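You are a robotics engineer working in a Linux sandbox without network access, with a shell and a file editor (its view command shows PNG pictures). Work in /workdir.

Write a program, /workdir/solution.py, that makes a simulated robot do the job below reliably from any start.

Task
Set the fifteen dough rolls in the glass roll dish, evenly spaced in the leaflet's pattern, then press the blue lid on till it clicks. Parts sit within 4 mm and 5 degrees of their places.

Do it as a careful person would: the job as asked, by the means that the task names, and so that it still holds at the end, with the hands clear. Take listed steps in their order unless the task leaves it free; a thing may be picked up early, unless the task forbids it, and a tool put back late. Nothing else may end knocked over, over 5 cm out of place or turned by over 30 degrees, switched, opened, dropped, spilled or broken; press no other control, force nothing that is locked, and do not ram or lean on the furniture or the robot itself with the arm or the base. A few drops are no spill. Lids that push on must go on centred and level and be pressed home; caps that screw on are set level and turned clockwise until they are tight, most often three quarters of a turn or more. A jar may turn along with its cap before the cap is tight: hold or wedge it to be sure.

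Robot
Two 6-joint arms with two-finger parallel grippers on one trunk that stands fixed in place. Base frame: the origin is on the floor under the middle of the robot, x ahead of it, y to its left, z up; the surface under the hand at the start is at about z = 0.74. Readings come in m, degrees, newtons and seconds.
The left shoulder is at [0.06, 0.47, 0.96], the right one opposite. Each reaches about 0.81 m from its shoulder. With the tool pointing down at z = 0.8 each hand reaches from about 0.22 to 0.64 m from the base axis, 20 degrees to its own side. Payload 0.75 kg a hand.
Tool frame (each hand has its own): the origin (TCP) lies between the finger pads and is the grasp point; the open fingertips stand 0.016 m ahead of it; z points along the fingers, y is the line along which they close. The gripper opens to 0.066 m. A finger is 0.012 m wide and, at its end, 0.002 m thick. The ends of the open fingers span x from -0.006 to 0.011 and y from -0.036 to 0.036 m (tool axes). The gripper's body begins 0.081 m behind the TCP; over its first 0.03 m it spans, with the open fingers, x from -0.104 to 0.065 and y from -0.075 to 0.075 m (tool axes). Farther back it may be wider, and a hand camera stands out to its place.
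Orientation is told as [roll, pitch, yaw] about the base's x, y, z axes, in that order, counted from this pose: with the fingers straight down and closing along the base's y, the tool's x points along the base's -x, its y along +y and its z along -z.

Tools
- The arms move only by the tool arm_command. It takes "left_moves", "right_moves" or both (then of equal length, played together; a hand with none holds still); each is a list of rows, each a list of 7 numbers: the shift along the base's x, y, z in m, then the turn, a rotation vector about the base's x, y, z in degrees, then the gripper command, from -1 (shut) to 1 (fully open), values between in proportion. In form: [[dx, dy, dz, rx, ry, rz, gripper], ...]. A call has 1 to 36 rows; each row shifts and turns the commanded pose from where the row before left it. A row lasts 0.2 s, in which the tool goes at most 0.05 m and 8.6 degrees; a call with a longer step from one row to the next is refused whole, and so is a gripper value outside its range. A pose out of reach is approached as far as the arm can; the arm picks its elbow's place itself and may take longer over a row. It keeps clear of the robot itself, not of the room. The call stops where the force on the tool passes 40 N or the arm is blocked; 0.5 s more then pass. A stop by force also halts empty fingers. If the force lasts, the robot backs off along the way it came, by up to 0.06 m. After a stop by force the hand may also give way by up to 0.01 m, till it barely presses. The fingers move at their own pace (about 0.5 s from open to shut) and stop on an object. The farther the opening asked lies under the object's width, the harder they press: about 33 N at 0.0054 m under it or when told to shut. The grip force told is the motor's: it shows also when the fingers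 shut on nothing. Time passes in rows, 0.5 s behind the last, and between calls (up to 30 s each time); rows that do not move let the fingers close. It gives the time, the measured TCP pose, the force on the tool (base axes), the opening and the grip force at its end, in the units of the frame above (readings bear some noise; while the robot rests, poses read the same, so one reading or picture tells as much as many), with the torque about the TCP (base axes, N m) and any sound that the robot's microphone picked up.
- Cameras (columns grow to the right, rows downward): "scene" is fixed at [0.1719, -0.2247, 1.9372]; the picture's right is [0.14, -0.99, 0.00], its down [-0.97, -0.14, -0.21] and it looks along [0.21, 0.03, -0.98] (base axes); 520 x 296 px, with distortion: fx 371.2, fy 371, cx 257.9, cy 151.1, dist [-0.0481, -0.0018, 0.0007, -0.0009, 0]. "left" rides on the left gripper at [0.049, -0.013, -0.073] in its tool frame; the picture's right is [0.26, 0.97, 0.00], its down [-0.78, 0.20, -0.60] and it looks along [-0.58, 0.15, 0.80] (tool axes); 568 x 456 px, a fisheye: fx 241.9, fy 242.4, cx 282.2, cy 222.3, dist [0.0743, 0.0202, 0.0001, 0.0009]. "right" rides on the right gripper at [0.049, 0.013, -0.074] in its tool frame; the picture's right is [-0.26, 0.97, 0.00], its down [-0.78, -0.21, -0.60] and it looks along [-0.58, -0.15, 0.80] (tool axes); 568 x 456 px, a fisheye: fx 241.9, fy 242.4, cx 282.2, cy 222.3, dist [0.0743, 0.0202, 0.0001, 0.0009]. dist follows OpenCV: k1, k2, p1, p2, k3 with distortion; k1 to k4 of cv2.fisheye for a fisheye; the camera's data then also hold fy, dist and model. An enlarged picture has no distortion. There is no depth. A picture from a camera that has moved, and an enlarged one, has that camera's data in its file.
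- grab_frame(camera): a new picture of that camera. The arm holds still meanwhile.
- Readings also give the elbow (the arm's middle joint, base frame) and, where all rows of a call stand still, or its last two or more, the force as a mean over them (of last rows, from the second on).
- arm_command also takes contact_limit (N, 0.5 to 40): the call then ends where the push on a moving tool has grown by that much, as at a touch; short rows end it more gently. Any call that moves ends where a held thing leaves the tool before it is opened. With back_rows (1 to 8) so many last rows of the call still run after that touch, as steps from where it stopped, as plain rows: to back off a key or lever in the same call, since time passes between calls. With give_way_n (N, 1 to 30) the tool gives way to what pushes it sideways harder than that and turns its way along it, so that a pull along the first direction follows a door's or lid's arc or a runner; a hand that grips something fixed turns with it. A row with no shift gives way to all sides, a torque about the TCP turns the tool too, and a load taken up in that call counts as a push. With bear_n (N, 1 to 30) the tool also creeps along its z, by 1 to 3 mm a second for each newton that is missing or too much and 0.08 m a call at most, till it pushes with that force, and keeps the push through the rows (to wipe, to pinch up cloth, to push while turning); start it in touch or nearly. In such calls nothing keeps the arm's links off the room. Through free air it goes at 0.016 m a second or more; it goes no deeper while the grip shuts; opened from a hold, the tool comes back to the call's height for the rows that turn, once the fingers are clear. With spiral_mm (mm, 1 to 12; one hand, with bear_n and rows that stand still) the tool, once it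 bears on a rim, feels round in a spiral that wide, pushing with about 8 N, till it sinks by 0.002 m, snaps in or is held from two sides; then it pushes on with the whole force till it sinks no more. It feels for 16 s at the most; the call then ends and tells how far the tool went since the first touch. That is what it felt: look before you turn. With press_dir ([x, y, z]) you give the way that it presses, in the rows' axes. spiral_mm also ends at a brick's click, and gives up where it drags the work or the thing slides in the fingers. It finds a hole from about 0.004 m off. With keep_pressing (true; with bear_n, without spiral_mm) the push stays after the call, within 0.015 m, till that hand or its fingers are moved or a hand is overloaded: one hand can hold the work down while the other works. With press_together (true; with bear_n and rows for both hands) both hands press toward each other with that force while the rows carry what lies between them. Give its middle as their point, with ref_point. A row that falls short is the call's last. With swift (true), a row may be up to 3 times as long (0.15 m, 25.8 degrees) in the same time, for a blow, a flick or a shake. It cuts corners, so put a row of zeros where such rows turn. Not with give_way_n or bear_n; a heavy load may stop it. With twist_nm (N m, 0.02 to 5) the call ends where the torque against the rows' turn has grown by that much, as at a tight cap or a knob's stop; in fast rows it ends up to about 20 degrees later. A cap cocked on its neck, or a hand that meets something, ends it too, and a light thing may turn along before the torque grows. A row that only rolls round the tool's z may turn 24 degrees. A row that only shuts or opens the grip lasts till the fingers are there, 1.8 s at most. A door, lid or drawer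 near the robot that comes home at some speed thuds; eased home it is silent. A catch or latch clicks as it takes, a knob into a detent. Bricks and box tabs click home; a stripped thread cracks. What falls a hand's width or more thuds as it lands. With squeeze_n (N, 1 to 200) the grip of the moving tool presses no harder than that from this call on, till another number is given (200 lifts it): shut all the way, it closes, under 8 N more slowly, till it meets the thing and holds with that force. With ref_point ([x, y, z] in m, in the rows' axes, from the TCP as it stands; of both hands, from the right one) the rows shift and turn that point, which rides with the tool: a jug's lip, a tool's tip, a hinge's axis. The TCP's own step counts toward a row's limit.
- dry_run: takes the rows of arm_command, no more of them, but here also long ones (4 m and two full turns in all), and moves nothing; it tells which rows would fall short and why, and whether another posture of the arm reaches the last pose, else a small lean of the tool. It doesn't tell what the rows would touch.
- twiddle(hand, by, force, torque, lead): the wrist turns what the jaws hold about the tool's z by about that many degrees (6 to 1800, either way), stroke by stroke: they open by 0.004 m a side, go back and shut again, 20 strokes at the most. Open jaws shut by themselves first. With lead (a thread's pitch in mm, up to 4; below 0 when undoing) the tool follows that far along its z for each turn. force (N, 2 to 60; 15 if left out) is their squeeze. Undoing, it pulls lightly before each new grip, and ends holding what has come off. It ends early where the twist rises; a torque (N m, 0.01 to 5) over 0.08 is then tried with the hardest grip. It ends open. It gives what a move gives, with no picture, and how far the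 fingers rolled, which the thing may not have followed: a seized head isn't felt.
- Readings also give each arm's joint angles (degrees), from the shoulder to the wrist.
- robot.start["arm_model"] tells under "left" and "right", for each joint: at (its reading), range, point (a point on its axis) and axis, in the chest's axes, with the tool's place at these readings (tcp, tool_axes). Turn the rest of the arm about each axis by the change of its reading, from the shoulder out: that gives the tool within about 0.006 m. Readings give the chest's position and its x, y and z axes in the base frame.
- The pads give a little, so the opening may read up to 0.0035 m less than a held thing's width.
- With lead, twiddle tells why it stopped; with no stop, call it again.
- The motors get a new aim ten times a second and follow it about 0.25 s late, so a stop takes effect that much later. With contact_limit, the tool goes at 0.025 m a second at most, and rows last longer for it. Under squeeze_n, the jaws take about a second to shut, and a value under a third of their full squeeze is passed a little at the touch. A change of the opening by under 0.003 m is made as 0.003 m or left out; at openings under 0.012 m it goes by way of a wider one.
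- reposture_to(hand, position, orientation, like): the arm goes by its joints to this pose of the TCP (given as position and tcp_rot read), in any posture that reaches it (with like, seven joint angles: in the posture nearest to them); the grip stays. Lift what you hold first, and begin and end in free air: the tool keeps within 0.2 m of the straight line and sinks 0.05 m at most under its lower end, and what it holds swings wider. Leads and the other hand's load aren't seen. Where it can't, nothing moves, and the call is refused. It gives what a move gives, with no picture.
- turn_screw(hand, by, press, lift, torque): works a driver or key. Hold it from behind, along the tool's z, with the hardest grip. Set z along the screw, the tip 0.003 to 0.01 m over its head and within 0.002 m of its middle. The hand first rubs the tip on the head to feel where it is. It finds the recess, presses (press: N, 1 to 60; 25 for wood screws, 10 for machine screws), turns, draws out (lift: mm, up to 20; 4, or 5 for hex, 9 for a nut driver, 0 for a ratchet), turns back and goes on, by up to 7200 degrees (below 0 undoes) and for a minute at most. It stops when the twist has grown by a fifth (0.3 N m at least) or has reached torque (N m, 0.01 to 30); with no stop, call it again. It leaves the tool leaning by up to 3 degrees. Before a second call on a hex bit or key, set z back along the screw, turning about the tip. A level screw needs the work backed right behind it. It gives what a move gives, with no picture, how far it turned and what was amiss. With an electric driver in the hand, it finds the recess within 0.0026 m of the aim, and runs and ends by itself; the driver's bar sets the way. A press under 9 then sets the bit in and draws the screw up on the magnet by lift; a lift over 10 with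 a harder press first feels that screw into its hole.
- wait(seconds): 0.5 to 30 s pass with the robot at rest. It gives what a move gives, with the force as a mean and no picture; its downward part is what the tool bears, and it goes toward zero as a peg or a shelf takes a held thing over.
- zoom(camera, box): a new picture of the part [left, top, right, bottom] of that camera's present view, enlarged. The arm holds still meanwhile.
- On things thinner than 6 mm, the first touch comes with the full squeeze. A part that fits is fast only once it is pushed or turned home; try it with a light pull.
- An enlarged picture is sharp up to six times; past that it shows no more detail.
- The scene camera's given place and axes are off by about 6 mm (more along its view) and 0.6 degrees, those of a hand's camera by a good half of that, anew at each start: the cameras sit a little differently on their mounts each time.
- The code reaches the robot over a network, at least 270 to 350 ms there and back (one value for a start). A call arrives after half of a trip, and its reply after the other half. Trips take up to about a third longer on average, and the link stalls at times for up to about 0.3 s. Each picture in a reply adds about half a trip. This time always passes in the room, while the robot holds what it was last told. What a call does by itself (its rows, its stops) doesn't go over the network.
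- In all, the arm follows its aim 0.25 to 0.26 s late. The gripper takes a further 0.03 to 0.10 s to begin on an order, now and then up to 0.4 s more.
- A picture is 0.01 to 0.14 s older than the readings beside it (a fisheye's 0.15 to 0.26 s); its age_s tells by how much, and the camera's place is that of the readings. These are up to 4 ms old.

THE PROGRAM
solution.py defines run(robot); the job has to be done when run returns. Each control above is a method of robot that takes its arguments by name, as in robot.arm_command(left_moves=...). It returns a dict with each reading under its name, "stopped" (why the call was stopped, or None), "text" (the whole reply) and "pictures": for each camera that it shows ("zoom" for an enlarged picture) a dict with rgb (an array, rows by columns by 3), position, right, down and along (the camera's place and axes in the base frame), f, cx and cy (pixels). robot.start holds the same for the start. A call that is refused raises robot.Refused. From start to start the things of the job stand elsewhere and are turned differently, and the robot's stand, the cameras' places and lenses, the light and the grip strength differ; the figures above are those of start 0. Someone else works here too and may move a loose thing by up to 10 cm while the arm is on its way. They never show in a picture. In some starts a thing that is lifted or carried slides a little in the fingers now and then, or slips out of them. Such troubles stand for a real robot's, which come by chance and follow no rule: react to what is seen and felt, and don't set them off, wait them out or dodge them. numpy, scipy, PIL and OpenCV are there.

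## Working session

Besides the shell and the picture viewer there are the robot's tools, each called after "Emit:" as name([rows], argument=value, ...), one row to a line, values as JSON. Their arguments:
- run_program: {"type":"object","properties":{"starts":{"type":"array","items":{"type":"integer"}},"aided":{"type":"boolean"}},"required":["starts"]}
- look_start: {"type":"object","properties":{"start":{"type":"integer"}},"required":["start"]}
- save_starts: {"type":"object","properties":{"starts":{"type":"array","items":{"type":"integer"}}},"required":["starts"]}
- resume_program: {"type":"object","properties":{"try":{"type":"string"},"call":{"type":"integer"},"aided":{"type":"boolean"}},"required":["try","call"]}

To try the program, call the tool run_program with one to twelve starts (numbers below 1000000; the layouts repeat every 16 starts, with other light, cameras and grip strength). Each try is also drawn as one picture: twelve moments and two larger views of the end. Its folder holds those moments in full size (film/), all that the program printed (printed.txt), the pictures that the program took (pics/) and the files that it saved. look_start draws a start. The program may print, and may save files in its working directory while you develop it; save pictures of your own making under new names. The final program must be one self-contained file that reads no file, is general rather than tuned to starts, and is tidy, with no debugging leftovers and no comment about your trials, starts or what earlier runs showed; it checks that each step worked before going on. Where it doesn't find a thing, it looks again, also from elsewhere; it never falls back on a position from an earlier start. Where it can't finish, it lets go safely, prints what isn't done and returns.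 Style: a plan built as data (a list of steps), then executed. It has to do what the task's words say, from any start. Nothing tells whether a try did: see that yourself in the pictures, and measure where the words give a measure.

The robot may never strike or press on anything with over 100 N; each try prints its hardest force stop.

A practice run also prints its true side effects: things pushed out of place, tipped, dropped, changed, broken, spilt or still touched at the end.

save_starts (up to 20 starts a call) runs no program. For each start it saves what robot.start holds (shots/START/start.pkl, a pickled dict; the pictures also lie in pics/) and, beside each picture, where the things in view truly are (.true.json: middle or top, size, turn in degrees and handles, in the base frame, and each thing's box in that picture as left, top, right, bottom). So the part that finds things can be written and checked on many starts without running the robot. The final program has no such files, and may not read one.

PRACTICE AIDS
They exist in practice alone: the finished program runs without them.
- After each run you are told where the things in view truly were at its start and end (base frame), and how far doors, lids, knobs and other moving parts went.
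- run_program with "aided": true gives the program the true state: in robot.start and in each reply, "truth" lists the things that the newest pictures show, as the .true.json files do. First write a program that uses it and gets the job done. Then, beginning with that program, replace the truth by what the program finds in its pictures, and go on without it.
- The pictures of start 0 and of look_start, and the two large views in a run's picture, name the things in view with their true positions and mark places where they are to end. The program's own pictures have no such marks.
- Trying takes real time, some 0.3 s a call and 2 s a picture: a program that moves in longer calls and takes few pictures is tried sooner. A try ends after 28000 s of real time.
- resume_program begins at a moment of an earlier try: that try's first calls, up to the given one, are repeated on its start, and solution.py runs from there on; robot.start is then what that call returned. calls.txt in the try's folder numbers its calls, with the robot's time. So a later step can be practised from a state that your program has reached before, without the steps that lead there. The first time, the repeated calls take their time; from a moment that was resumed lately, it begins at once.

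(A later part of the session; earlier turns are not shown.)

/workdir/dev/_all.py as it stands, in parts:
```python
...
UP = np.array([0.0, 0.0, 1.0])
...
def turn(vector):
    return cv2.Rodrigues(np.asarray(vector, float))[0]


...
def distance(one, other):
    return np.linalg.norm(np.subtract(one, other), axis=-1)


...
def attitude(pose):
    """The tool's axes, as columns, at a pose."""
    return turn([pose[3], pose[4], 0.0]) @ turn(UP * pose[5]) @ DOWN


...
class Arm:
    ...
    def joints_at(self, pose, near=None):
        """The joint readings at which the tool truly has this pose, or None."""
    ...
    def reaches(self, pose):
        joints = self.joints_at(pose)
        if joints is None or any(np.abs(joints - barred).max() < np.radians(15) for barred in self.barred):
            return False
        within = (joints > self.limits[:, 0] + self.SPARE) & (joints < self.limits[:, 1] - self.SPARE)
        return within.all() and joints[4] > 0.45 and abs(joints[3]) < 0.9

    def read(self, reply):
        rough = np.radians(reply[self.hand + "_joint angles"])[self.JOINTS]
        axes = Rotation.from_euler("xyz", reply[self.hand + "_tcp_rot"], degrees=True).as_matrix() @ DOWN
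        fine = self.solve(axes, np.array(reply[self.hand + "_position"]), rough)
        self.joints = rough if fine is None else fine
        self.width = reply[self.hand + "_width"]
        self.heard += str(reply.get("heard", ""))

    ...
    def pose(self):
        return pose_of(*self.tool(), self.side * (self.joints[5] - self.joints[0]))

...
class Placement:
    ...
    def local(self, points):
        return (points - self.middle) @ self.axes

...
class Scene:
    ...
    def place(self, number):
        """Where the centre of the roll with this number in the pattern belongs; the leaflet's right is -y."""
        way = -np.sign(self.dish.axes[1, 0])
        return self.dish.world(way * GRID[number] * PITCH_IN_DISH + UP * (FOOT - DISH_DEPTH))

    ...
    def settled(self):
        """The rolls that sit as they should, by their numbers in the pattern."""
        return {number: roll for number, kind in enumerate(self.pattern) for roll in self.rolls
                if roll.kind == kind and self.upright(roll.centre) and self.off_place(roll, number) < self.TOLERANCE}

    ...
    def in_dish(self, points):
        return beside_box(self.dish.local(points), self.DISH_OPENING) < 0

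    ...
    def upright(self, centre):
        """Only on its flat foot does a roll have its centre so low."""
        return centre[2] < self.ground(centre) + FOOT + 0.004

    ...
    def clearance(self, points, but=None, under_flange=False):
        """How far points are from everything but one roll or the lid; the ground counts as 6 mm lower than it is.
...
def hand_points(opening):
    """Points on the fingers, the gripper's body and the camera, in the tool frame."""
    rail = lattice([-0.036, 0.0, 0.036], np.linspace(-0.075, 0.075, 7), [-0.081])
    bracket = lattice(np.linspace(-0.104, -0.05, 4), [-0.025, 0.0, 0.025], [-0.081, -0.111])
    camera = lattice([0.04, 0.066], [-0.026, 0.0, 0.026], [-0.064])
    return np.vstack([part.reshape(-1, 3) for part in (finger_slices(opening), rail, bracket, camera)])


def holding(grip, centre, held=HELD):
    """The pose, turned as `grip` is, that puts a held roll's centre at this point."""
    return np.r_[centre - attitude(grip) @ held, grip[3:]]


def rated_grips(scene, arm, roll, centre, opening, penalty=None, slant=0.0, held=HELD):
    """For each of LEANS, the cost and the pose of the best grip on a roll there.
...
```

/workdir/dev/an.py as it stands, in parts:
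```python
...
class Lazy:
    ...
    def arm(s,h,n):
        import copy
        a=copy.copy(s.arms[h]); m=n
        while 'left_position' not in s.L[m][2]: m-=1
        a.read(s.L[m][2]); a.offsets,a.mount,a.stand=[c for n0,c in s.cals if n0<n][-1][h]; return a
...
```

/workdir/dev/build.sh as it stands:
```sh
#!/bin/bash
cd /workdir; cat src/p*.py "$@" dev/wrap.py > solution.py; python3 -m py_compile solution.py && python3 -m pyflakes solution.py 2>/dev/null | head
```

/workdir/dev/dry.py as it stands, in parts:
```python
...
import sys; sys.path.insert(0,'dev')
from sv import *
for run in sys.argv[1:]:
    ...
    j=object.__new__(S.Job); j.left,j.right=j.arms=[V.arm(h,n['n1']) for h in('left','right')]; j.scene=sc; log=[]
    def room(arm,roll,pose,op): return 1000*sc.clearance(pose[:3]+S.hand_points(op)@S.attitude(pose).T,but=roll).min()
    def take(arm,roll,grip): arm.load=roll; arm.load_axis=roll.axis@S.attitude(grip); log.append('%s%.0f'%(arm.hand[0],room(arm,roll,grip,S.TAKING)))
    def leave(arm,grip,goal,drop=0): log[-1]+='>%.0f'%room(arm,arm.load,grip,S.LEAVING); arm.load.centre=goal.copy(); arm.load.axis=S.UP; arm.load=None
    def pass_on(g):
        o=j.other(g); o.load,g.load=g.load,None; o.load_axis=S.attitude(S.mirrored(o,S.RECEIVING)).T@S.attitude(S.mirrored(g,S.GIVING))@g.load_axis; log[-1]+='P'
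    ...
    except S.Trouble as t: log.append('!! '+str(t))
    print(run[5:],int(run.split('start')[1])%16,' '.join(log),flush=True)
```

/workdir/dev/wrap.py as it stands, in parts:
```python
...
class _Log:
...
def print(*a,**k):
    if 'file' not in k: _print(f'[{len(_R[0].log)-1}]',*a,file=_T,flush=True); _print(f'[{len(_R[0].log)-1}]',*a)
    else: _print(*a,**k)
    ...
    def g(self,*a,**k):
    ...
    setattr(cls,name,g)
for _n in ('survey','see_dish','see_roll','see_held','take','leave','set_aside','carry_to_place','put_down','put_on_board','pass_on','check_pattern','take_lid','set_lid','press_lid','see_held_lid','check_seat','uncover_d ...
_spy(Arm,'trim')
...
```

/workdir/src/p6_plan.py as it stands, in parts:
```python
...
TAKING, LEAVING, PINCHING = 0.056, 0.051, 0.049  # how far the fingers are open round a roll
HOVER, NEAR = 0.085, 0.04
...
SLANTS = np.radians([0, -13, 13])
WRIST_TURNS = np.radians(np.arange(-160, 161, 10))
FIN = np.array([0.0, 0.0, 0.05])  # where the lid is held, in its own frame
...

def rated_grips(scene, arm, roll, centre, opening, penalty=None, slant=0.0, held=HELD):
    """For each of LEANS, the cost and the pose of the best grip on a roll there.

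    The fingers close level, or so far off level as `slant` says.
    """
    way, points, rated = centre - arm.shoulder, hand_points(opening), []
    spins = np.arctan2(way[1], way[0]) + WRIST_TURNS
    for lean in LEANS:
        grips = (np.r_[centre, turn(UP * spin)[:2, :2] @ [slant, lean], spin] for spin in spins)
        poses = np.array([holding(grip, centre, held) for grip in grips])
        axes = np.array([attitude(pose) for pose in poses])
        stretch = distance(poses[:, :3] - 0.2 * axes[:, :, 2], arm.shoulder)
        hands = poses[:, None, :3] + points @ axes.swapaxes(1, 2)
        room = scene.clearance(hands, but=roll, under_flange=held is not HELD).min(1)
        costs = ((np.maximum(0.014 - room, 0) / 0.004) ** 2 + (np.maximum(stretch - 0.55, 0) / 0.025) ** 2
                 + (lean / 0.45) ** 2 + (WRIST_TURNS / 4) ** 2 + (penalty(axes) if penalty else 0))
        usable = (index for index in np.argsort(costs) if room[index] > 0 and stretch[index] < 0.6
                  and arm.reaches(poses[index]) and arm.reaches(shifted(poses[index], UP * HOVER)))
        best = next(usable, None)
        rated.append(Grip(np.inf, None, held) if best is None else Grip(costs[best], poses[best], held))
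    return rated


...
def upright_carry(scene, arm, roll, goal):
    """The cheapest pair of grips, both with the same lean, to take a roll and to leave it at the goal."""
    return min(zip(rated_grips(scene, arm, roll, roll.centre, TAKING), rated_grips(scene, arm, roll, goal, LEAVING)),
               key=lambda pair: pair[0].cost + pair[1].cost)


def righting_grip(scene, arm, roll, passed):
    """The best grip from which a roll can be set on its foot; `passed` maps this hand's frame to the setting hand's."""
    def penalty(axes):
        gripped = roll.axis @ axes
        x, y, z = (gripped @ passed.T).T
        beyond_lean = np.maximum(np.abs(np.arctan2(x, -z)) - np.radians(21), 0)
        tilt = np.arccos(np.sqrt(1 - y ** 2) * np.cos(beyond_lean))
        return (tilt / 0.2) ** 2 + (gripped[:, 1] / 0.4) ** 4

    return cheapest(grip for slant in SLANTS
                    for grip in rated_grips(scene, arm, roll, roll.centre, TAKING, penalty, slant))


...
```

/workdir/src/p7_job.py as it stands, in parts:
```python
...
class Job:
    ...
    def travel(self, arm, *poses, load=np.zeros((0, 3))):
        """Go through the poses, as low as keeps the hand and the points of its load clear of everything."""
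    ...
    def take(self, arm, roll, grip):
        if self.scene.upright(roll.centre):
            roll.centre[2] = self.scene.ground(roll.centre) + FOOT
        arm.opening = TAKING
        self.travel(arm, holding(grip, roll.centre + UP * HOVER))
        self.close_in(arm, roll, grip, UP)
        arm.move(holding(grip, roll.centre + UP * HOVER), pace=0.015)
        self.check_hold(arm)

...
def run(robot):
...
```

```bash
cd /workdir && cat > dev/dry2.py <<'EOF'
import sys; sys.path.insert(0,'dev')
src=open('dev/dry.py').read().replace("    def room(arm,roll,pose,op): return 1000*sc.clearance(pose[:3]+S.hand_points(op)@S.attitude(pose).T,but=roll).min()",
"""    def room(arm,roll,pose,op):
        H=S.hand_points(op); P=pose[:3]+H@S.attitude(pose).T; c=sc.clearance(P,but=roll); k=c.argmin()
        if c[k]<0.0032: print('   ',arm.hand,roll.kind,'op',op,'pose',pose[:3].round(3),np.degrees(pose[3:]).round(),'tool pt',H[k].round(3),'world',P[k].round(3),'dish',sc.dish.local(P[k]).round(3),'room %.1f'%(1000*c[k]),'nearest roll %.1f'%(1000*(min(S.distance(P[k],r.centre) for r in sc.rolls if r is not roll)-.022)),'dishmid',sc.dish.middle.round(3))
        return 1000*c[k]""")
exec(src)
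EOF
timeout 570 python3 dev/dry2.py runs/013_start89 runs/011_start57 runs/010_start8 runs/007_start40 runs/012_start66 runs/012_start68
```

```text
    right white op 0.056 pose [ 0.534 -0.001  0.763] [ 18. -17.  15.] tool pt [ 0.025  0.032 -0.038] world [0.491 0.012 0.796] dish [ 0.16  -0.113  0.002] room 2.0 nearest roll 105.5 dishmid [ 0.379 -0.148  0.793]
013_start89 9 r12>12 r12>4 r2>11 r11>8 l13>13 r12>12 r9>11 l13>13 r12>5 l11>13 r12>10 l12>13 r12>4 l13>13 r12>5 l14>12 r12>12 l14>13 r11>4 l13>13 r12>4 l14>13 r12>12 l9>11 S r11>8 l14>11 S r11>9
    right white op 0.056 pose [0.535 0.001 0.764] [ 18. -17.  15.] tool pt [ 0.025  0.032 -0.038] world [0.492 0.014 0.796] dish [ 0.161 -0.114  0.001] room 1.5 nearest roll 106.1 dishmid [ 0.379 -0.148  0.794]
011_start57 9 r11>12 r13>4 r1>11 r11>8 l13>13 r11>12 r10>11 l13>13 r11>4 l11>13 r11>10 l11>13 r11>4 l12>13 r11>5 l14>12 r11>12 l13>13 r11>4 l13>13 r11>4 l14>13 r11>12 l10>10 S r10>8 l15>10 S r10>9
    right rye op 0.051 pose [ 0.419 -0.25   0.768] [ 5. -5. 41.] tool pt [-0.017  0.041 -0.02 ] world [ 0.403 -0.209  0.79 ] dish [ 0.156 -0.046 -0.004] room 1.8 nearest roll 46.4 dishmid [ 0.35  -0.363  0.795]
    right rye op 0.051 pose [ 0.409 -0.482  0.768] [ -6.  -4. -52.] tool pt [-0.017  0.041 -0.02 ] world [ 0.451 -0.468  0.79 ] dish [-0.1   -0.105 -0.004] room 1.2 nearest roll 88.7 dishmid [ 0.35  -0.363  0.795]
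010_start8 8 r13>13 r13>13 r13>13 r12>11 r10>7 r12>4 r11>4 r12>5 r11>9 l12>11 r11>2 r13>11 r12>11 l15>12 r11>5 l12>10 r11>1 l14>11 r12>4Traceback (most recent call last):
  File "/workdir/dev/dry2.py", line 7, in <module>
    exec(src)
    ~~~~^^^^^
  File "<string>", line 5, in <module>
  File "/workdir/dev/an.py", line 23, in views
    L=pickle.load(open(run+'/log.pkl','rb')); N=notes(run); V=Lazy(run,L,N); return L,N,V.arms,V
                                                ~~~~~^^^^^
  File "/workdir/dev/an.py", line 3, in notes
    def notes(run): return pickle.load(open(run+'/notes.pkl','rb'))
                                       ~~~~^^^^^^^^^^^^^^^^^^^^^^^
FileNotFoundError: [Errno 2] No such file or directory: 'runs/007_start40/notes.pkl'
```

```bash
cd /workdir && cat > dev/dry3.py <<'EOF'
import sys; sys.path.insert(0,'dev')
from sv import *
_uc=S.upright_carry
def uc(scene,arm,roll,goal):
    t,l=_uc(scene,arm,roll,goal)
    if l.cost>8 and np.isfinite(l.cost+t.cost):
        print(roll.centre.round(3),goal.round(3)); print('  take ',np.round([g.cost for g in S.rated_grips(scene,arm,roll,roll.centre,S.TAKING)],1)); print('  leave',np.round([g.cost for g in S.rated_grips(scene,arm,roll,goal,S.LEAVING)],1))
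    return t,l
S.upright_carry=uc
exec(open('dev/dry.py').read().replace('from sv import *',''))
EOF
timeout 570 python3 dev/dry3.py runs/010_start8 | tail -30
```

```text
[ 0.45  -0.013  0.766] [ 0.419 -0.25   0.759]
  take  [4.1 3.2 2.4 1.6 1.  1.7 inf 2.1 1.5 2.  2.7 3.4 4.3]
  leave [ inf  inf  inf 12.8 11.9  9.4  inf 12.7 12.1 13.1  inf  inf  inf]
[0.265 0.143 0.754] [ 0.419 -0.25   0.759]
  take  [3.2 2.3 1.9 2.7 inf inf inf inf inf 3.  2.3 2.8 9.9]
  leave [ inf  inf  inf 12.8 11.9  9.4  inf 12.7 12.1 13.1  inf  inf  inf]
[0.265 0.143 0.754] [ 0.409 -0.482  0.759]
  take  [3.2 2.3 1.9 2.7 inf inf inf inf inf 3.  2.3 2.8 9.9]
  leave [ inf 11.4 10.   8.6  9.9 10.3  inf 10.6 10.1  8.8 10.1 11.4  inf]
[0.456 0.049 0.766] [ 0.419 -0.25   0.759]
  take  [3.8 2.9 2.1 2.7 inf inf inf inf inf 3.5 2.8 3.3 4.1]
  leave [ inf  inf  inf 12.8 11.9  9.4  inf 12.7 12.1 13.1  inf  inf  inf]
[0.456 0.049 0.766] [ 0.409 -0.482  0.759]
  take  [3.8 2.9 2.1 2.7 inf inf inf inf inf 3.5 2.8 3.3 4.1]
  leave [ inf 11.4 10.   8.6  9.9 10.3  inf 10.6 10.1  8.8 10.1 11.4  inf]
[0.311 0.002 0.766] [ 0.419 -0.25   0.759]
  take  [4.1 3.1 2.3 1.6 1.  0.5 0.2 0.6 1.1 1.7 2.4 3.2 4.2]
  leave [ inf  inf  inf 12.8 11.9  9.4  inf 12.7 12.1 13.1  inf  inf  inf]
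[0.353 0.146 0.755] [ 0.284 -0.418  0.759]
  take  [3.3 2.3 3.2 inf inf inf inf inf inf inf 4.3 3.2 8.4]
  leave [ inf 10.4  8.6  7.8  5.6  7.2  inf  6.8  5.2  7.6  8.3  9.5 10.4]
[0.353 0.146 0.755] [ 0.412 -0.424  0.759]
  take  [3.3 2.3 3.2 inf inf inf inf inf inf inf 4.3 3.2 8.4]
  leave [ inf 10.3  9.   6.6  6.5  6.6  6.2  6.3  6.5  6.8  9.1 12.2  inf]
[0.311 0.002 0.766] [ 0.409 -0.482  0.759]
  take  [4.1 3.1 2.3 1.6 1.  0.5 0.2 0.6 1.1 1.7 2.4 3.2 4.2]
  leave [ inf 11.4 10.   9.3  9.9 10.3  inf 10.6 10.1  9.5 10.1 11.4  inf]
010_start8 8 r13>13 r13>13 r13>13 r12>11 r10>7 r12>4 r11>4 r12>5 r11>9 l12>11 r11>2 r13>11 r12>11 l15>12 r11>5 l12>10 r11>1 l14>11 r12>4
```

```bash
cd /workdir && cat > dev/dry3.py <<'EOF'
import sys; sys.path.insert(0,'dev')
from sv import *
_uc=S.upright_carry; seen=[]
def uc(scene,arm,roll,goal):
    t,l=_uc(scene,arm,roll,goal)
    if l.cost>9 and np.isfinite(l.cost+t.cost) and not seen:
        seen.append(1); print('goal',scene.dish.local(goal), 'dish axes',scene.dish.axes.round(4))
        for spin in range(-150,190,10):
            pose=S.holding(np.r_[goal,0,0,np.radians(spin)],goal); H=S.hand_points(S.LEAVING); P=pose[:3]+H@S.attitude(pose).T; c=scene.clearance(P,but=roll); k=c.argmin()
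            print(spin,'%.1f'%(1000*c[k]),H[k].round(3),scene.dish.local(P[k]).round(3),'roll %.1f'%(1000*(min(S.distance(P[k],r.centre) for r in scene.rolls if r is not roll)-.022)),arm.reaches(pose))
    return t,l
S.upright_carry=uc
exec(open('dev/dry.py').read().replace('from sv import *',''))
EOF
timeout 570 python3 dev/dry3.py runs/010_start8 | tail -40
```

```text
goal [ 0.116 -0.064 -0.036] dish axes [[ 0.0446 -0.999   0.0007]
 [ 0.999   0.0446  0.0011]
 [-0.0011  0.0007  1.    ]]
-150 -3.7 [ 0.019 -0.041 -0.02 ] [ 0.161 -0.057 -0.006] roll 56.4 False
-140 -1.8 [ 0.019 -0.041 -0.02 ] [ 0.159 -0.05  -0.006] roll 49.9 False
-130 -2.5 [ 0.019  0.041 -0.02 ] [ 0.105 -0.108 -0.006] roll 49.1 True
-120 -3.6 [ 0.019  0.041 -0.02 ] [ 0.113 -0.109 -0.006] roll 55.2 True
-110 -3.4 [ 0.019  0.041 -0.02 ] [ 0.121 -0.109 -0.006] roll 60.9 True
-100 -1.9 [ 0.019  0.041 -0.02 ] [ 0.129 -0.107 -0.006] roll 66.1 True
-90 -0.6 [-0.017  0.041 -0.02 ] [ 0.099 -0.106 -0.006] roll 44.0 True
-80 -2.8 [-0.017  0.041 -0.02 ] [ 0.107 -0.108 -0.006] roll 50.4 True
-70 -3.7 [-0.017  0.041 -0.02 ] [ 0.115 -0.109 -0.006] roll 56.4 True
-60 -3.2 [-0.017  0.041 -0.02 ] [ 0.123 -0.109 -0.006] roll 62.0 True
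-50 -1.5 [-0.017  0.041 -0.02 ] [ 0.13  -0.107 -0.006] roll 67.1 True
-40 -2.9 [ 0.019  0.041 -0.02 ] [ 0.16  -0.075 -0.006] roll 69.4 True
-30 -4.1 [ 0.019  0.041 -0.02 ] [ 0.161 -0.067 -0.006] roll 63.8 True
-20 -3.9 [ 0.019  0.041 -0.02 ] [ 0.161 -0.059 -0.006] roll 57.7 True
-10 -2.3 [ 0.019  0.041 -0.02 ] [ 0.159 -0.051 -0.006] roll 51.2 True
0 -1.5 [-0.017  0.041 -0.02 ] [ 0.158 -0.081 -0.006] roll 73.5 True
10 -3.3 [-0.017  0.041 -0.02 ] [ 0.16  -0.073 -0.006] roll 68.3 True
20 -4.2 [-0.017  0.041 -0.02 ] [ 0.161 -0.065 -0.006] roll 62.6 True
30 -3.7 [-0.017  0.041 -0.02 ] [ 0.161 -0.057 -0.006] roll 56.4 True
40 -1.8 [-0.017  0.041 -0.02 ] [ 0.159 -0.05  -0.006] roll 49.9 True
50 -2.5 [-0.017 -0.041 -0.02 ] [ 0.105 -0.108 -0.006] roll 49.1 True
60 -3.6 [-0.017 -0.041 -0.02 ] [ 0.113 -0.109 -0.006] roll 55.2 True
70 -3.4 [-0.017 -0.041 -0.02 ] [ 0.121 -0.109 -0.006] roll 60.9 True
80 -1.9 [-0.017 -0.041 -0.02 ] [ 0.129 -0.107 -0.006] roll 66.1 True
90 -0.6 [ 0.019 -0.041 -0.02 ] [ 0.099 -0.106 -0.006] roll 44.0 True
100 -2.8 [ 0.019 -0.041 -0.02 ] [ 0.107 -0.108 -0.006] roll 50.4 True
110 -3.7 [ 0.019 -0.041 -0.02 ] [ 0.115 -0.109 -0.006] roll 56.4 True
120 -3.2 [ 0.019 -0.041 -0.02 ] [ 0.123 -0.109 -0.006] roll 62.0 True
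130 -1.5 [ 0.019 -0.041 -0.02 ] [ 0.13  -0.107 -0.006] roll 67.1 True
140 -2.9 [-0.017 -0.041 -0.02 ] [ 0.16  -0.075 -0.006] roll 69.4 True
150 -4.1 [-0.017 -0.041 -0.02 ] [ 0.161 -0.067 -0.006] roll 63.8 True
160 -3.9 [-0.017 -0.041 -0.02 ] [ 0.161 -0.059 -0.006] roll 57.7 True
170 -2.3 [-0.017 -0.041 -0.02 ] [ 0.159 -0.051 -0.006] roll 51.2 True
180 -1.5 [ 0.019 -0.041 -0.02 ] [ 0.158 -0.081 -0.006] roll 73.5 True
010_start8 8 r13>13 r13>13 r13>13 r12>11 r10>7 r12>4 r11>4 r12>5 r11>9 l12>11 r11>2 r13>11 r12>11 l15>12 r11>5 l12>10 r11>1 l14>11 r12>4
```

```bash
cd /workdir && cat > dev/dry3.py <<'EOF'
import sys; sys.path.insert(0,'dev')
from sv import *
_uc=S.upright_carry; seen=[]
def uc(scene,arm,roll,goal):
    t,l=_uc(scene,arm,roll,goal)
    if l.cost>9 and np.isfinite(l.cost+t.cost) and not seen:
        seen.append(1); print('goal',scene.dish.local(goal))
        for lean in (-28,-21,-14,14,21):
          out=[]
          for spin in range(-150,190,10):
            pose=S.holding(np.r_[goal,S.turn(S.UP*np.radians(spin))[:2,:2]@[0,np.radians(lean)],np.radians(spin)],goal); H=S.hand_points(S.LEAVING); P=pose[:3]+H@S.attitude(pose).T; c=scene.clearance(P,but=roll); k=c.argmin()
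            out.append((c[k],spin,H[k].round(3),scene.dish.local(P[k]).round(3),'roll %.1f'%(1000*(min(S.distance(P[k],r.centre) for r in scene.rolls if r is not roll)-.022)),arm.reaches(pose),np.degrees(arm.joints_at(pose)).round()))
          for o in sorted(out,key=lambda o:-o[0])[:3]: print(lean,'%.1f'%(1000*o[0]),*o[1:])
    return t,l
S.upright_carry=uc
exec(open('dev/dry.py').read().replace('from sv import *',''))
EOF
timeout 570 python3 dev/dry3.py runs/010_start8 | tail -40
```

```text
goal [ 0.116 -0.064 -0.036]
-28 2.2 70 [-0.006 -0.028  0.016] [ 0.116 -0.093 -0.039] roll 43.1 False [  22.   28.  120.   61.   22. -102.]
-28 0.7 10 [ 0.013 -0.035 -0.002] [ 0.079 -0.056 -0.032] roll 0.7 False [ 38.  26. 124. -70.  12.  97.]
-28 0.3 60 [ 0.017  0.039 -0.014] [ 0.111 -0.018 -0.023] roll 0.3 False [ 24.  27. 123.  68.  16. -97.]
-21 3.0 50 [ 0.017  0.039 -0.014] [ 0.121 -0.019 -0.02 ] roll 3.0 False [ 28.  26. 120.  30.  14. -48.]
-21 2.5 60 [-0.006 -0.028  0.016] [ 0.111 -0.093 -0.04 ] roll 38.0 False [ 26.  27. 119.  36.  18. -64.]
-21 1.6 70 [-0.017 -0.041 -0.02 ] [ 0.11  -0.105 -0.002] roll 52.6 False [ 24.  28. 117.  38.  23. -77.]
-14 3.6 40 [ 0.015 -0.037 -0.008] [ 0.076 -0.076 -0.023] roll 3.6 False [ 30.  27. 115.   7.  22. -13.]
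-14 3.3 50 [-0.017 -0.041 -0.02 ] [ 0.099 -0.103 -0.003] roll 43.9 False [ 29.  28. 115.  13.  23. -30.]
-14 1.0 60 [-0.017 -0.041 -0.02 ] [ 0.106 -0.106 -0.003] roll 49.9 False [ 28.  28. 114.  17.  25. -44.]
14 3.6 -140 [-0.013  0.037 -0.008] [ 0.076 -0.076 -0.023] roll 3.6 False [ 30.  27. 116.   7.  21. 167.]
14 3.3 -130 [ 0.019  0.041 -0.02 ] [ 0.099 -0.103 -0.003] roll 43.9 False [ 29.  27. 115.  13.  23. 150.]
14 1.0 -120 [ 0.019  0.041 -0.02 ] [ 0.106 -0.106 -0.003] roll 49.9 False [ 28.  28. 114.  18.  25. 135.]
21 3.0 -130 [-0.015 -0.039 -0.014] [ 0.121 -0.019 -0.02 ] roll 3.0 False [ 28.  26. 120.  31.  14. 131.]
21 2.5 -120 [0.008 0.028 0.016] [ 0.111 -0.093 -0.04 ] roll 38.0 False [ 26.  27. 119.  37.  18. 115.]
21 1.6 -110 [ 0.019  0.041 -0.02 ] [ 0.11  -0.105 -0.002] roll 52.6 False [ 24.  28. 117.  39.  23. 102.]
010_start8 8 r13>13 r13>13 r13>13 r12>11 r10>7 r12>4 r11>4 r12>5 r11>9 l12>11 r11>2 r13>11 r12>11 l15>12 r11>5 l12>10 r11>1 l14>11 r12>4
```

```bash
cd /workdir && python3 - <<'EOF'
p='src/p6_plan.py'; s=open(p).read()
s=s.replace("WRIST_TURNS = np.radians(np.arange(-160, 161, 10))","WRIST_TURNS = np.radians(np.arange(-162, 163, 6))")
s=s.replace("if room[index] > 0 and stretch[index] < 0.6","if room[index] > -0.002 and stretch[index] < 0.6")
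s=s.replace('''def rated_grips(''','''def opening_for(scene, roll):
    """How far the fingers open to take a roll: between those that stand in the dish, no more than to leave one."""
    return LEAVING if scene.in_dish(roll.centre) and scene.upright(roll.centre) else TAKING


def rated_grips(''',1)
s=s.replace('''    return min(zip(rated_grips(scene, arm, roll, roll.centre, TAKING), rated_grips(scene, arm, roll, goal, LEAVING)),
               key=lambda pair: pair[0].cost + pair[1].cost)
''','''    taking = rated_grips(scene, arm, roll, roll.centre, opening_for(scene, roll))
    leaving = rated_grips(scene, arm, roll, goal, LEAVING)
    return min(zip(taking, leaving), key=lambda pair: pair[0].cost + pair[1].cost)
''')
s=s.replace("rated_grips(scene, arm, roll, roll.centre, TAKING, penalty, slant))","rated_grips(scene, arm, roll, roll.centre, opening_for(scene, roll), penalty, slant))")
open(p,'w').write(s)
p='src/p7_job.py'; s=open(p).read()
s=s.replace("        arm.opening = TAKING\n        self.travel(arm, holding(grip, roll.centre + UP * HOVER))","        arm.opening = opening_for(self.scene, roll)\n        self.travel(arm, holding(grip, roll.centre + UP * HOVER))")
open(p,'w').write(s)
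s=open('dev/dry.py').read()
s=s.replace("room(arm,roll,grip,S.TAKING)","room(arm,roll,grip,S.opening_for(sc,roll))")
s=s.replace("    print(run[5:],int","""    re=[]
    for num,r in sorted(sc.settled().items()):
        worst=0
        for d in ([.003,.003,0],[-.003,-.003,0],[.003,-.003,0],[-.003,.003,0]):
            r.centre=sc.place(num)+d; t,l=S.upright_carry(sc,j.right,r,sc.place(num)); worst=max(worst,t.cost+l.cost)
        r.centre=sc.place(num); re.append('%.0f'%worst)
    log.append('| redo '+' '.join(re))
    print(run[5:],int""")
open('dev/dry.py','w').write(s)
EOF
(timeout 570 python3 dev/dry.py runs/012_start{48,49,51,55,58,59,60,61} > /tmp/d1.txt 2>&1 &) ; timeout 570 python3 dev/dry.py runs/012_start{63,66,68,70} runs/011_* runs/010_start8 > /tmp/d2.txt 2>&1; sleep 10; cat /tmp/d1.txt /tmp/d2.txt
```

```text
012_start48 0 r13>13 r11>5 r13>7 r11>5 r12>6 r10>9 r9>11 r11>11 l13>13 r11>5 l13>13 r11>5 l12>13 r11>5 l12>13 r12>6 l14>13 r13>4 l12>11 r13>12 l15>13 r13>10 | redo 15 5 16 12 1 13 12 2 14 12 2 14 15 5 16
012_start49 1 r12>12 r14>12 r12>12 r10>9 r13>11 r10>11 l13>13 r12>5 l14>13 r12>13 l13>13 r12>4 l13>12 r12>5 l12>12 r12>5 l14>13 r12>13 l14>13 r12>10 l13>12 r12>4 l13>11 S l13>13 r12>5 | redo 16 5 14 12 2 12 12 2 12 12 1 14 16 5 15
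012_start51 3 r13>13 r12>13 r14>12 r12>12 r13>5 r10>12 r10>5 r10>11 l11>11 r11>5 l13>13 r11>8 l12>13 r11>5 l12>13 r11>5 l12>10 r12>12 l13>13 r11>5 l14>13 r12>10 | redo 15 5 16 12 2 12 12 1 14 12 1 14 15 5 15
012_start55 7 r11>5 r11>11 r13>13 r11>8 l13>13 r11>5 r10>11 r10>7 l13>13 r11>8 l12>12 r12>5 l12>13 r13>13 l12>13 r11>5 l14>13 r11>5 l12>11 r11>5 l14>12 r13>4 l14>13 r13>10 | redo 15 5 16 12 2 12 12 1 14 12 1 14 15 5 16
012_start58 10 r14>13 r11>13 r11>12 r10>11 r7>11 r10>10 l13>13 r11>5 l14>13 r12>13 l13>13 r11>5 l12>11 r12>5 l12>13 r11>5 l13>11 r11>7 l14>13 r12>6 l14>13 r12>10 l13>12 r11>5 | redo 16 5 15 12 2 12 12 2 12 12 2 14 15 5 16
012_start59 11 r12>5 r14>10 r12>8 r12>12 r12>10 r11>8 r10>11 r11>9 l12>13 r12>4 l13>13 r12>5 l10>12 r13>6 l14>13 r13>5 l14>13 r12>4 l12>12 r13>12 l15>13 r13>10 | redo 14 5 16 11 1 12 12 1 14 12 2 14 14 5 16
012_start63 15 r12>13 r11>5 r12>12 r10>11 r11>11 r10>9 l13>13 r11>5 l12>13 r12>13 l13>13 r11>5 l13>13 r11>5 l10>11 r11>8 l14>13 r12>5 l12>12 r11>5 l13>13 r11>4 l14>12 r12>9 | redo 16 5 14 12 2 12 12 2 12 12 2 13 15 5 16
012_start66 2 r14>13 r11>5 r12>8 r13>13 r14>13 r13>13 r13>4 r12>5 r13>11 r12>5 r11>5 r11>11 r13>11 r12>4 l14>12 r12>9 l12>10 r12>12 | redo 14 5 17 12 2 15 12 1 14 12 1 14 15 5 16
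012_start68 4 r13>13 r13>13 r11>5 r15>13 r11>5 r13>7 r11>5 r12>13 r12>7 r11>9 r12>9 r12>9 l11>11 r11>5 l13>13 r12>2 l14>12 r13>4 | redo 15 5 20 12 2 14 12 1 14 12 2 14 16 5 15
012_start70 6 r14>13 r13>13 r12>4 r13>13 r13>12 r12>5 r12>8 r9>11 r11>11 l14>13 r13>2 l13>13 r12>5 l14>13 r13>13 l11>12 r13>10 l14>13 r12>5 l12>12 r12>3 | redo 16 5 23 12 1 14 12 1 14 12 1 14 14 5 21
011_start53 5 r14>13 r13>12 r13>12 r13>9 r11>11 r11>11 l15>13 r12>4 l14>13 r12>5 l14>13 r13>13 l12>13 r12>5 l13>13 r12>4 l14>13 r12>5 l13>12 r13>9 l13>11 S r12>5 l14P>13 S r13>10 | redo 16 5 15 12 2 12 12 2 12 12 1 12 16 5 16
011_start57 9 r11>12 r13>5 r1>11 r11>8 l13>13 r11>12 r10>11 l13>13 r11>4 l11>13 r11>10 l11>13 r11>5 l12>13 r11>4 l14>12 r11>12 l13>13 r11>4 l13>13 r11>5 l14>13 r11>12 l11>10 S r10>9 l14>10 S r10>9 | redo 16 5 16 12 2 12 12 1 12 12 1 12 16 5 16
Still running in the background as job /tmp/bash_jobs.1000/453b68a9c7ad (pid 8333).
```

```bash
cd /workdir; cat /tmp/d1.txt /tmp/d2.txt | cut -c1-330 | tail -12; grep -n "opening_for\|PATIENCE" src/*.py
```

```text
012_start48 0 r13>13 r11>5 r13>7 r11>5 r12>6 r10>9 r9>11 r11>11 l13>13 r11>5 l13>13 r11>5 l12>13 r11>5 l12>13 r12>6 l14>13 r13>4 l12>11 r13>12 l15>13 r13>10 | redo 15 5 16 12 1 13 12 2 14 12 2 14 15 5 16
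012_start49 1 r12>12 r14>12 r12>12 r10>9 r13>11 r10>11 l13>13 r12>5 l14>13 r12>13 l13>13 r12>4 l13>12 r12>5 l12>12 r12>5 l14>13 r12>13 l14>13 r12>10 l13>12 r12>4 l13>11 S l13>13 r12>5 | redo 16 5 14 12 2 12 12 2 12 12 1 14 16 5 15
012_start51 3 r13>13 r12>13 r14>12 r12>12 r13>5 r10>12 r10>5 r10>11 l11>11 r11>5 l13>13 r11>8 l12>13 r11>5 l12>13 r11>5 l12>10 r12>12 l13>13 r11>5 l14>13 r12>10 | redo 15 5 16 12 2 12 12 1 14 12 1 14 15 5 15
012_start55 7 r11>5 r11>11 r13>13 r11>8 l13>13 r11>5 r10>11 r10>7 l13>13 r11>8 l12>12 r12>5 l12>13 r13>13 l12>13 r11>5 l14>13 r11>5 l12>11 r11>5 l14>12 r13>4 l14>13 r13>10 | redo 15 5 16 12 2 12 12 1 14 12 1 14 15 5 16
012_start58 10 r14>13 r11>13 r11>12 r10>11 r7>11 r10>10 l13>13 r11>5 l14>13 r12>13 l13>13 r11>5 l12>11 r12>5 l12>13 r11>5 l13>11 r11>7 l14>13 r12>6 l14>13 r12>10 l13>12 r11>5 | redo 16 5 15 12 2 12 12 2 12 12 2 14 15 5 16
012_start59 11 r12>5 r14>10 r12>8 r12>12 r12>10 r11>8 r10>11 r11>9 l12>13 r12>4 l13>13 r12>5 l10>12 r13>6 l14>13 r13>5 l14>13 r12>4 l12>12 r13>12 l15>13 r13>10 | redo 14 5 16 11 1 12 12 1 14 12 2 14 14 5 16
012_start63 15 r12>13 r11>5 r12>12 r10>11 r11>11 r10>9 l13>13 r11>5 l12>13 r12>13 l13>13 r11>5 l13>13 r11>5 l10>11 r11>8 l14>13 r12>5 l12>12 r11>5 l13>13 r11>4 l14>12 r12>9 | redo 16 5 14 12 2 12 12 2 12 12 2 13 15 5 16
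012_start66 2 r14>13 r11>5 r12>8 r13>13 r14>13 r13>13 r13>4 r12>5 r13>11 r12>5 r11>5 r11>11 r13>11 r12>4 l14>12 r12>9 l12>10 r12>12 | redo 14 5 17 12 2 15 12 1 14 12 1 14 15 5 16
012_start68 4 r13>13 r13>13 r11>5 r15>13 r11>5 r13>7 r11>5 r12>13 r12>7 r11>9 r12>9 r12>9 l11>11 r11>5 l13>13 r12>2 l14>12 r13>4 | redo 15 5 20 12 2 14 12 1 14 12 2 14 16 5 15
012_start70 6 r14>13 r13>13 r12>4 r13>13 r13>12 r12>5 r12>8 r9>11 r11>11 l14>13 r13>2 l13>13 r12>5 l14>13 r13>13 l11>12 r13>10 l14>13 r12>5 l12>12 r12>3 | redo 16 5 23 12 1 14 12 1 14 12 1 14 14 5 21
011_start53 5 r14>13 r13>12 r13>12 r13>9 r11>11 r11>11 l15>13 r12>4 l14>13 r12>5 l14>13 r13>13 l12>13 r12>5 l13>13 r12>4 l14>13 r12>5 l13>12 r13>9 l13>11 S r12>5 l14P>13 S r13>10 | redo 16 5 15 12 2 12 12 2 12 12 1 12 16 5 16
011_start57 9 r11>12 r13>5 r1>11 r11>8 l13>13 r11>12 r10>11 l13>13 r11>4 l11>13 r11>10 l11>13 r11>5 l12>13 r11>4 l14>12 r11>12 l13>13 r11>4 l13>13 r11>5 l14>13 r11>12 l11>10 S r10>9 l14>10 S r10>9 | redo 16 5 16 12 2 12 12 1 12 12 1 12 16 5 16
src/p6_plan.py:30:def opening_for(scene, roll):
src/p6_plan.py:64:    taking = rated_grips(scene, arm, roll, roll.centre, opening_for(scene, roll))
src/p6_plan.py:79:                    for grip in rated_grips(scene, arm, roll, roll.centre, opening_for(scene, roll), penalty, slant))
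src/p7_job.py:22:PATIENCE = 36  # surveys and troubles in all
src/p7_job.py:170:        arm.opening = opening_for(self.scene, roll)
src/p7_job.py:467:            if troubles + job.surveys >= PATIENCE:
```

```bash
cd /workdir && sed -i "s/'check_lid','close_in')/'check_lid','close_in','draw_out')/" dev/wrap.py && dev/build.sh dev/drop.py && rm -rf dev/src_bak3 && cp -r src dev/src_bak3 && wc -l solution.py
```

```text
1510 solution.py
```

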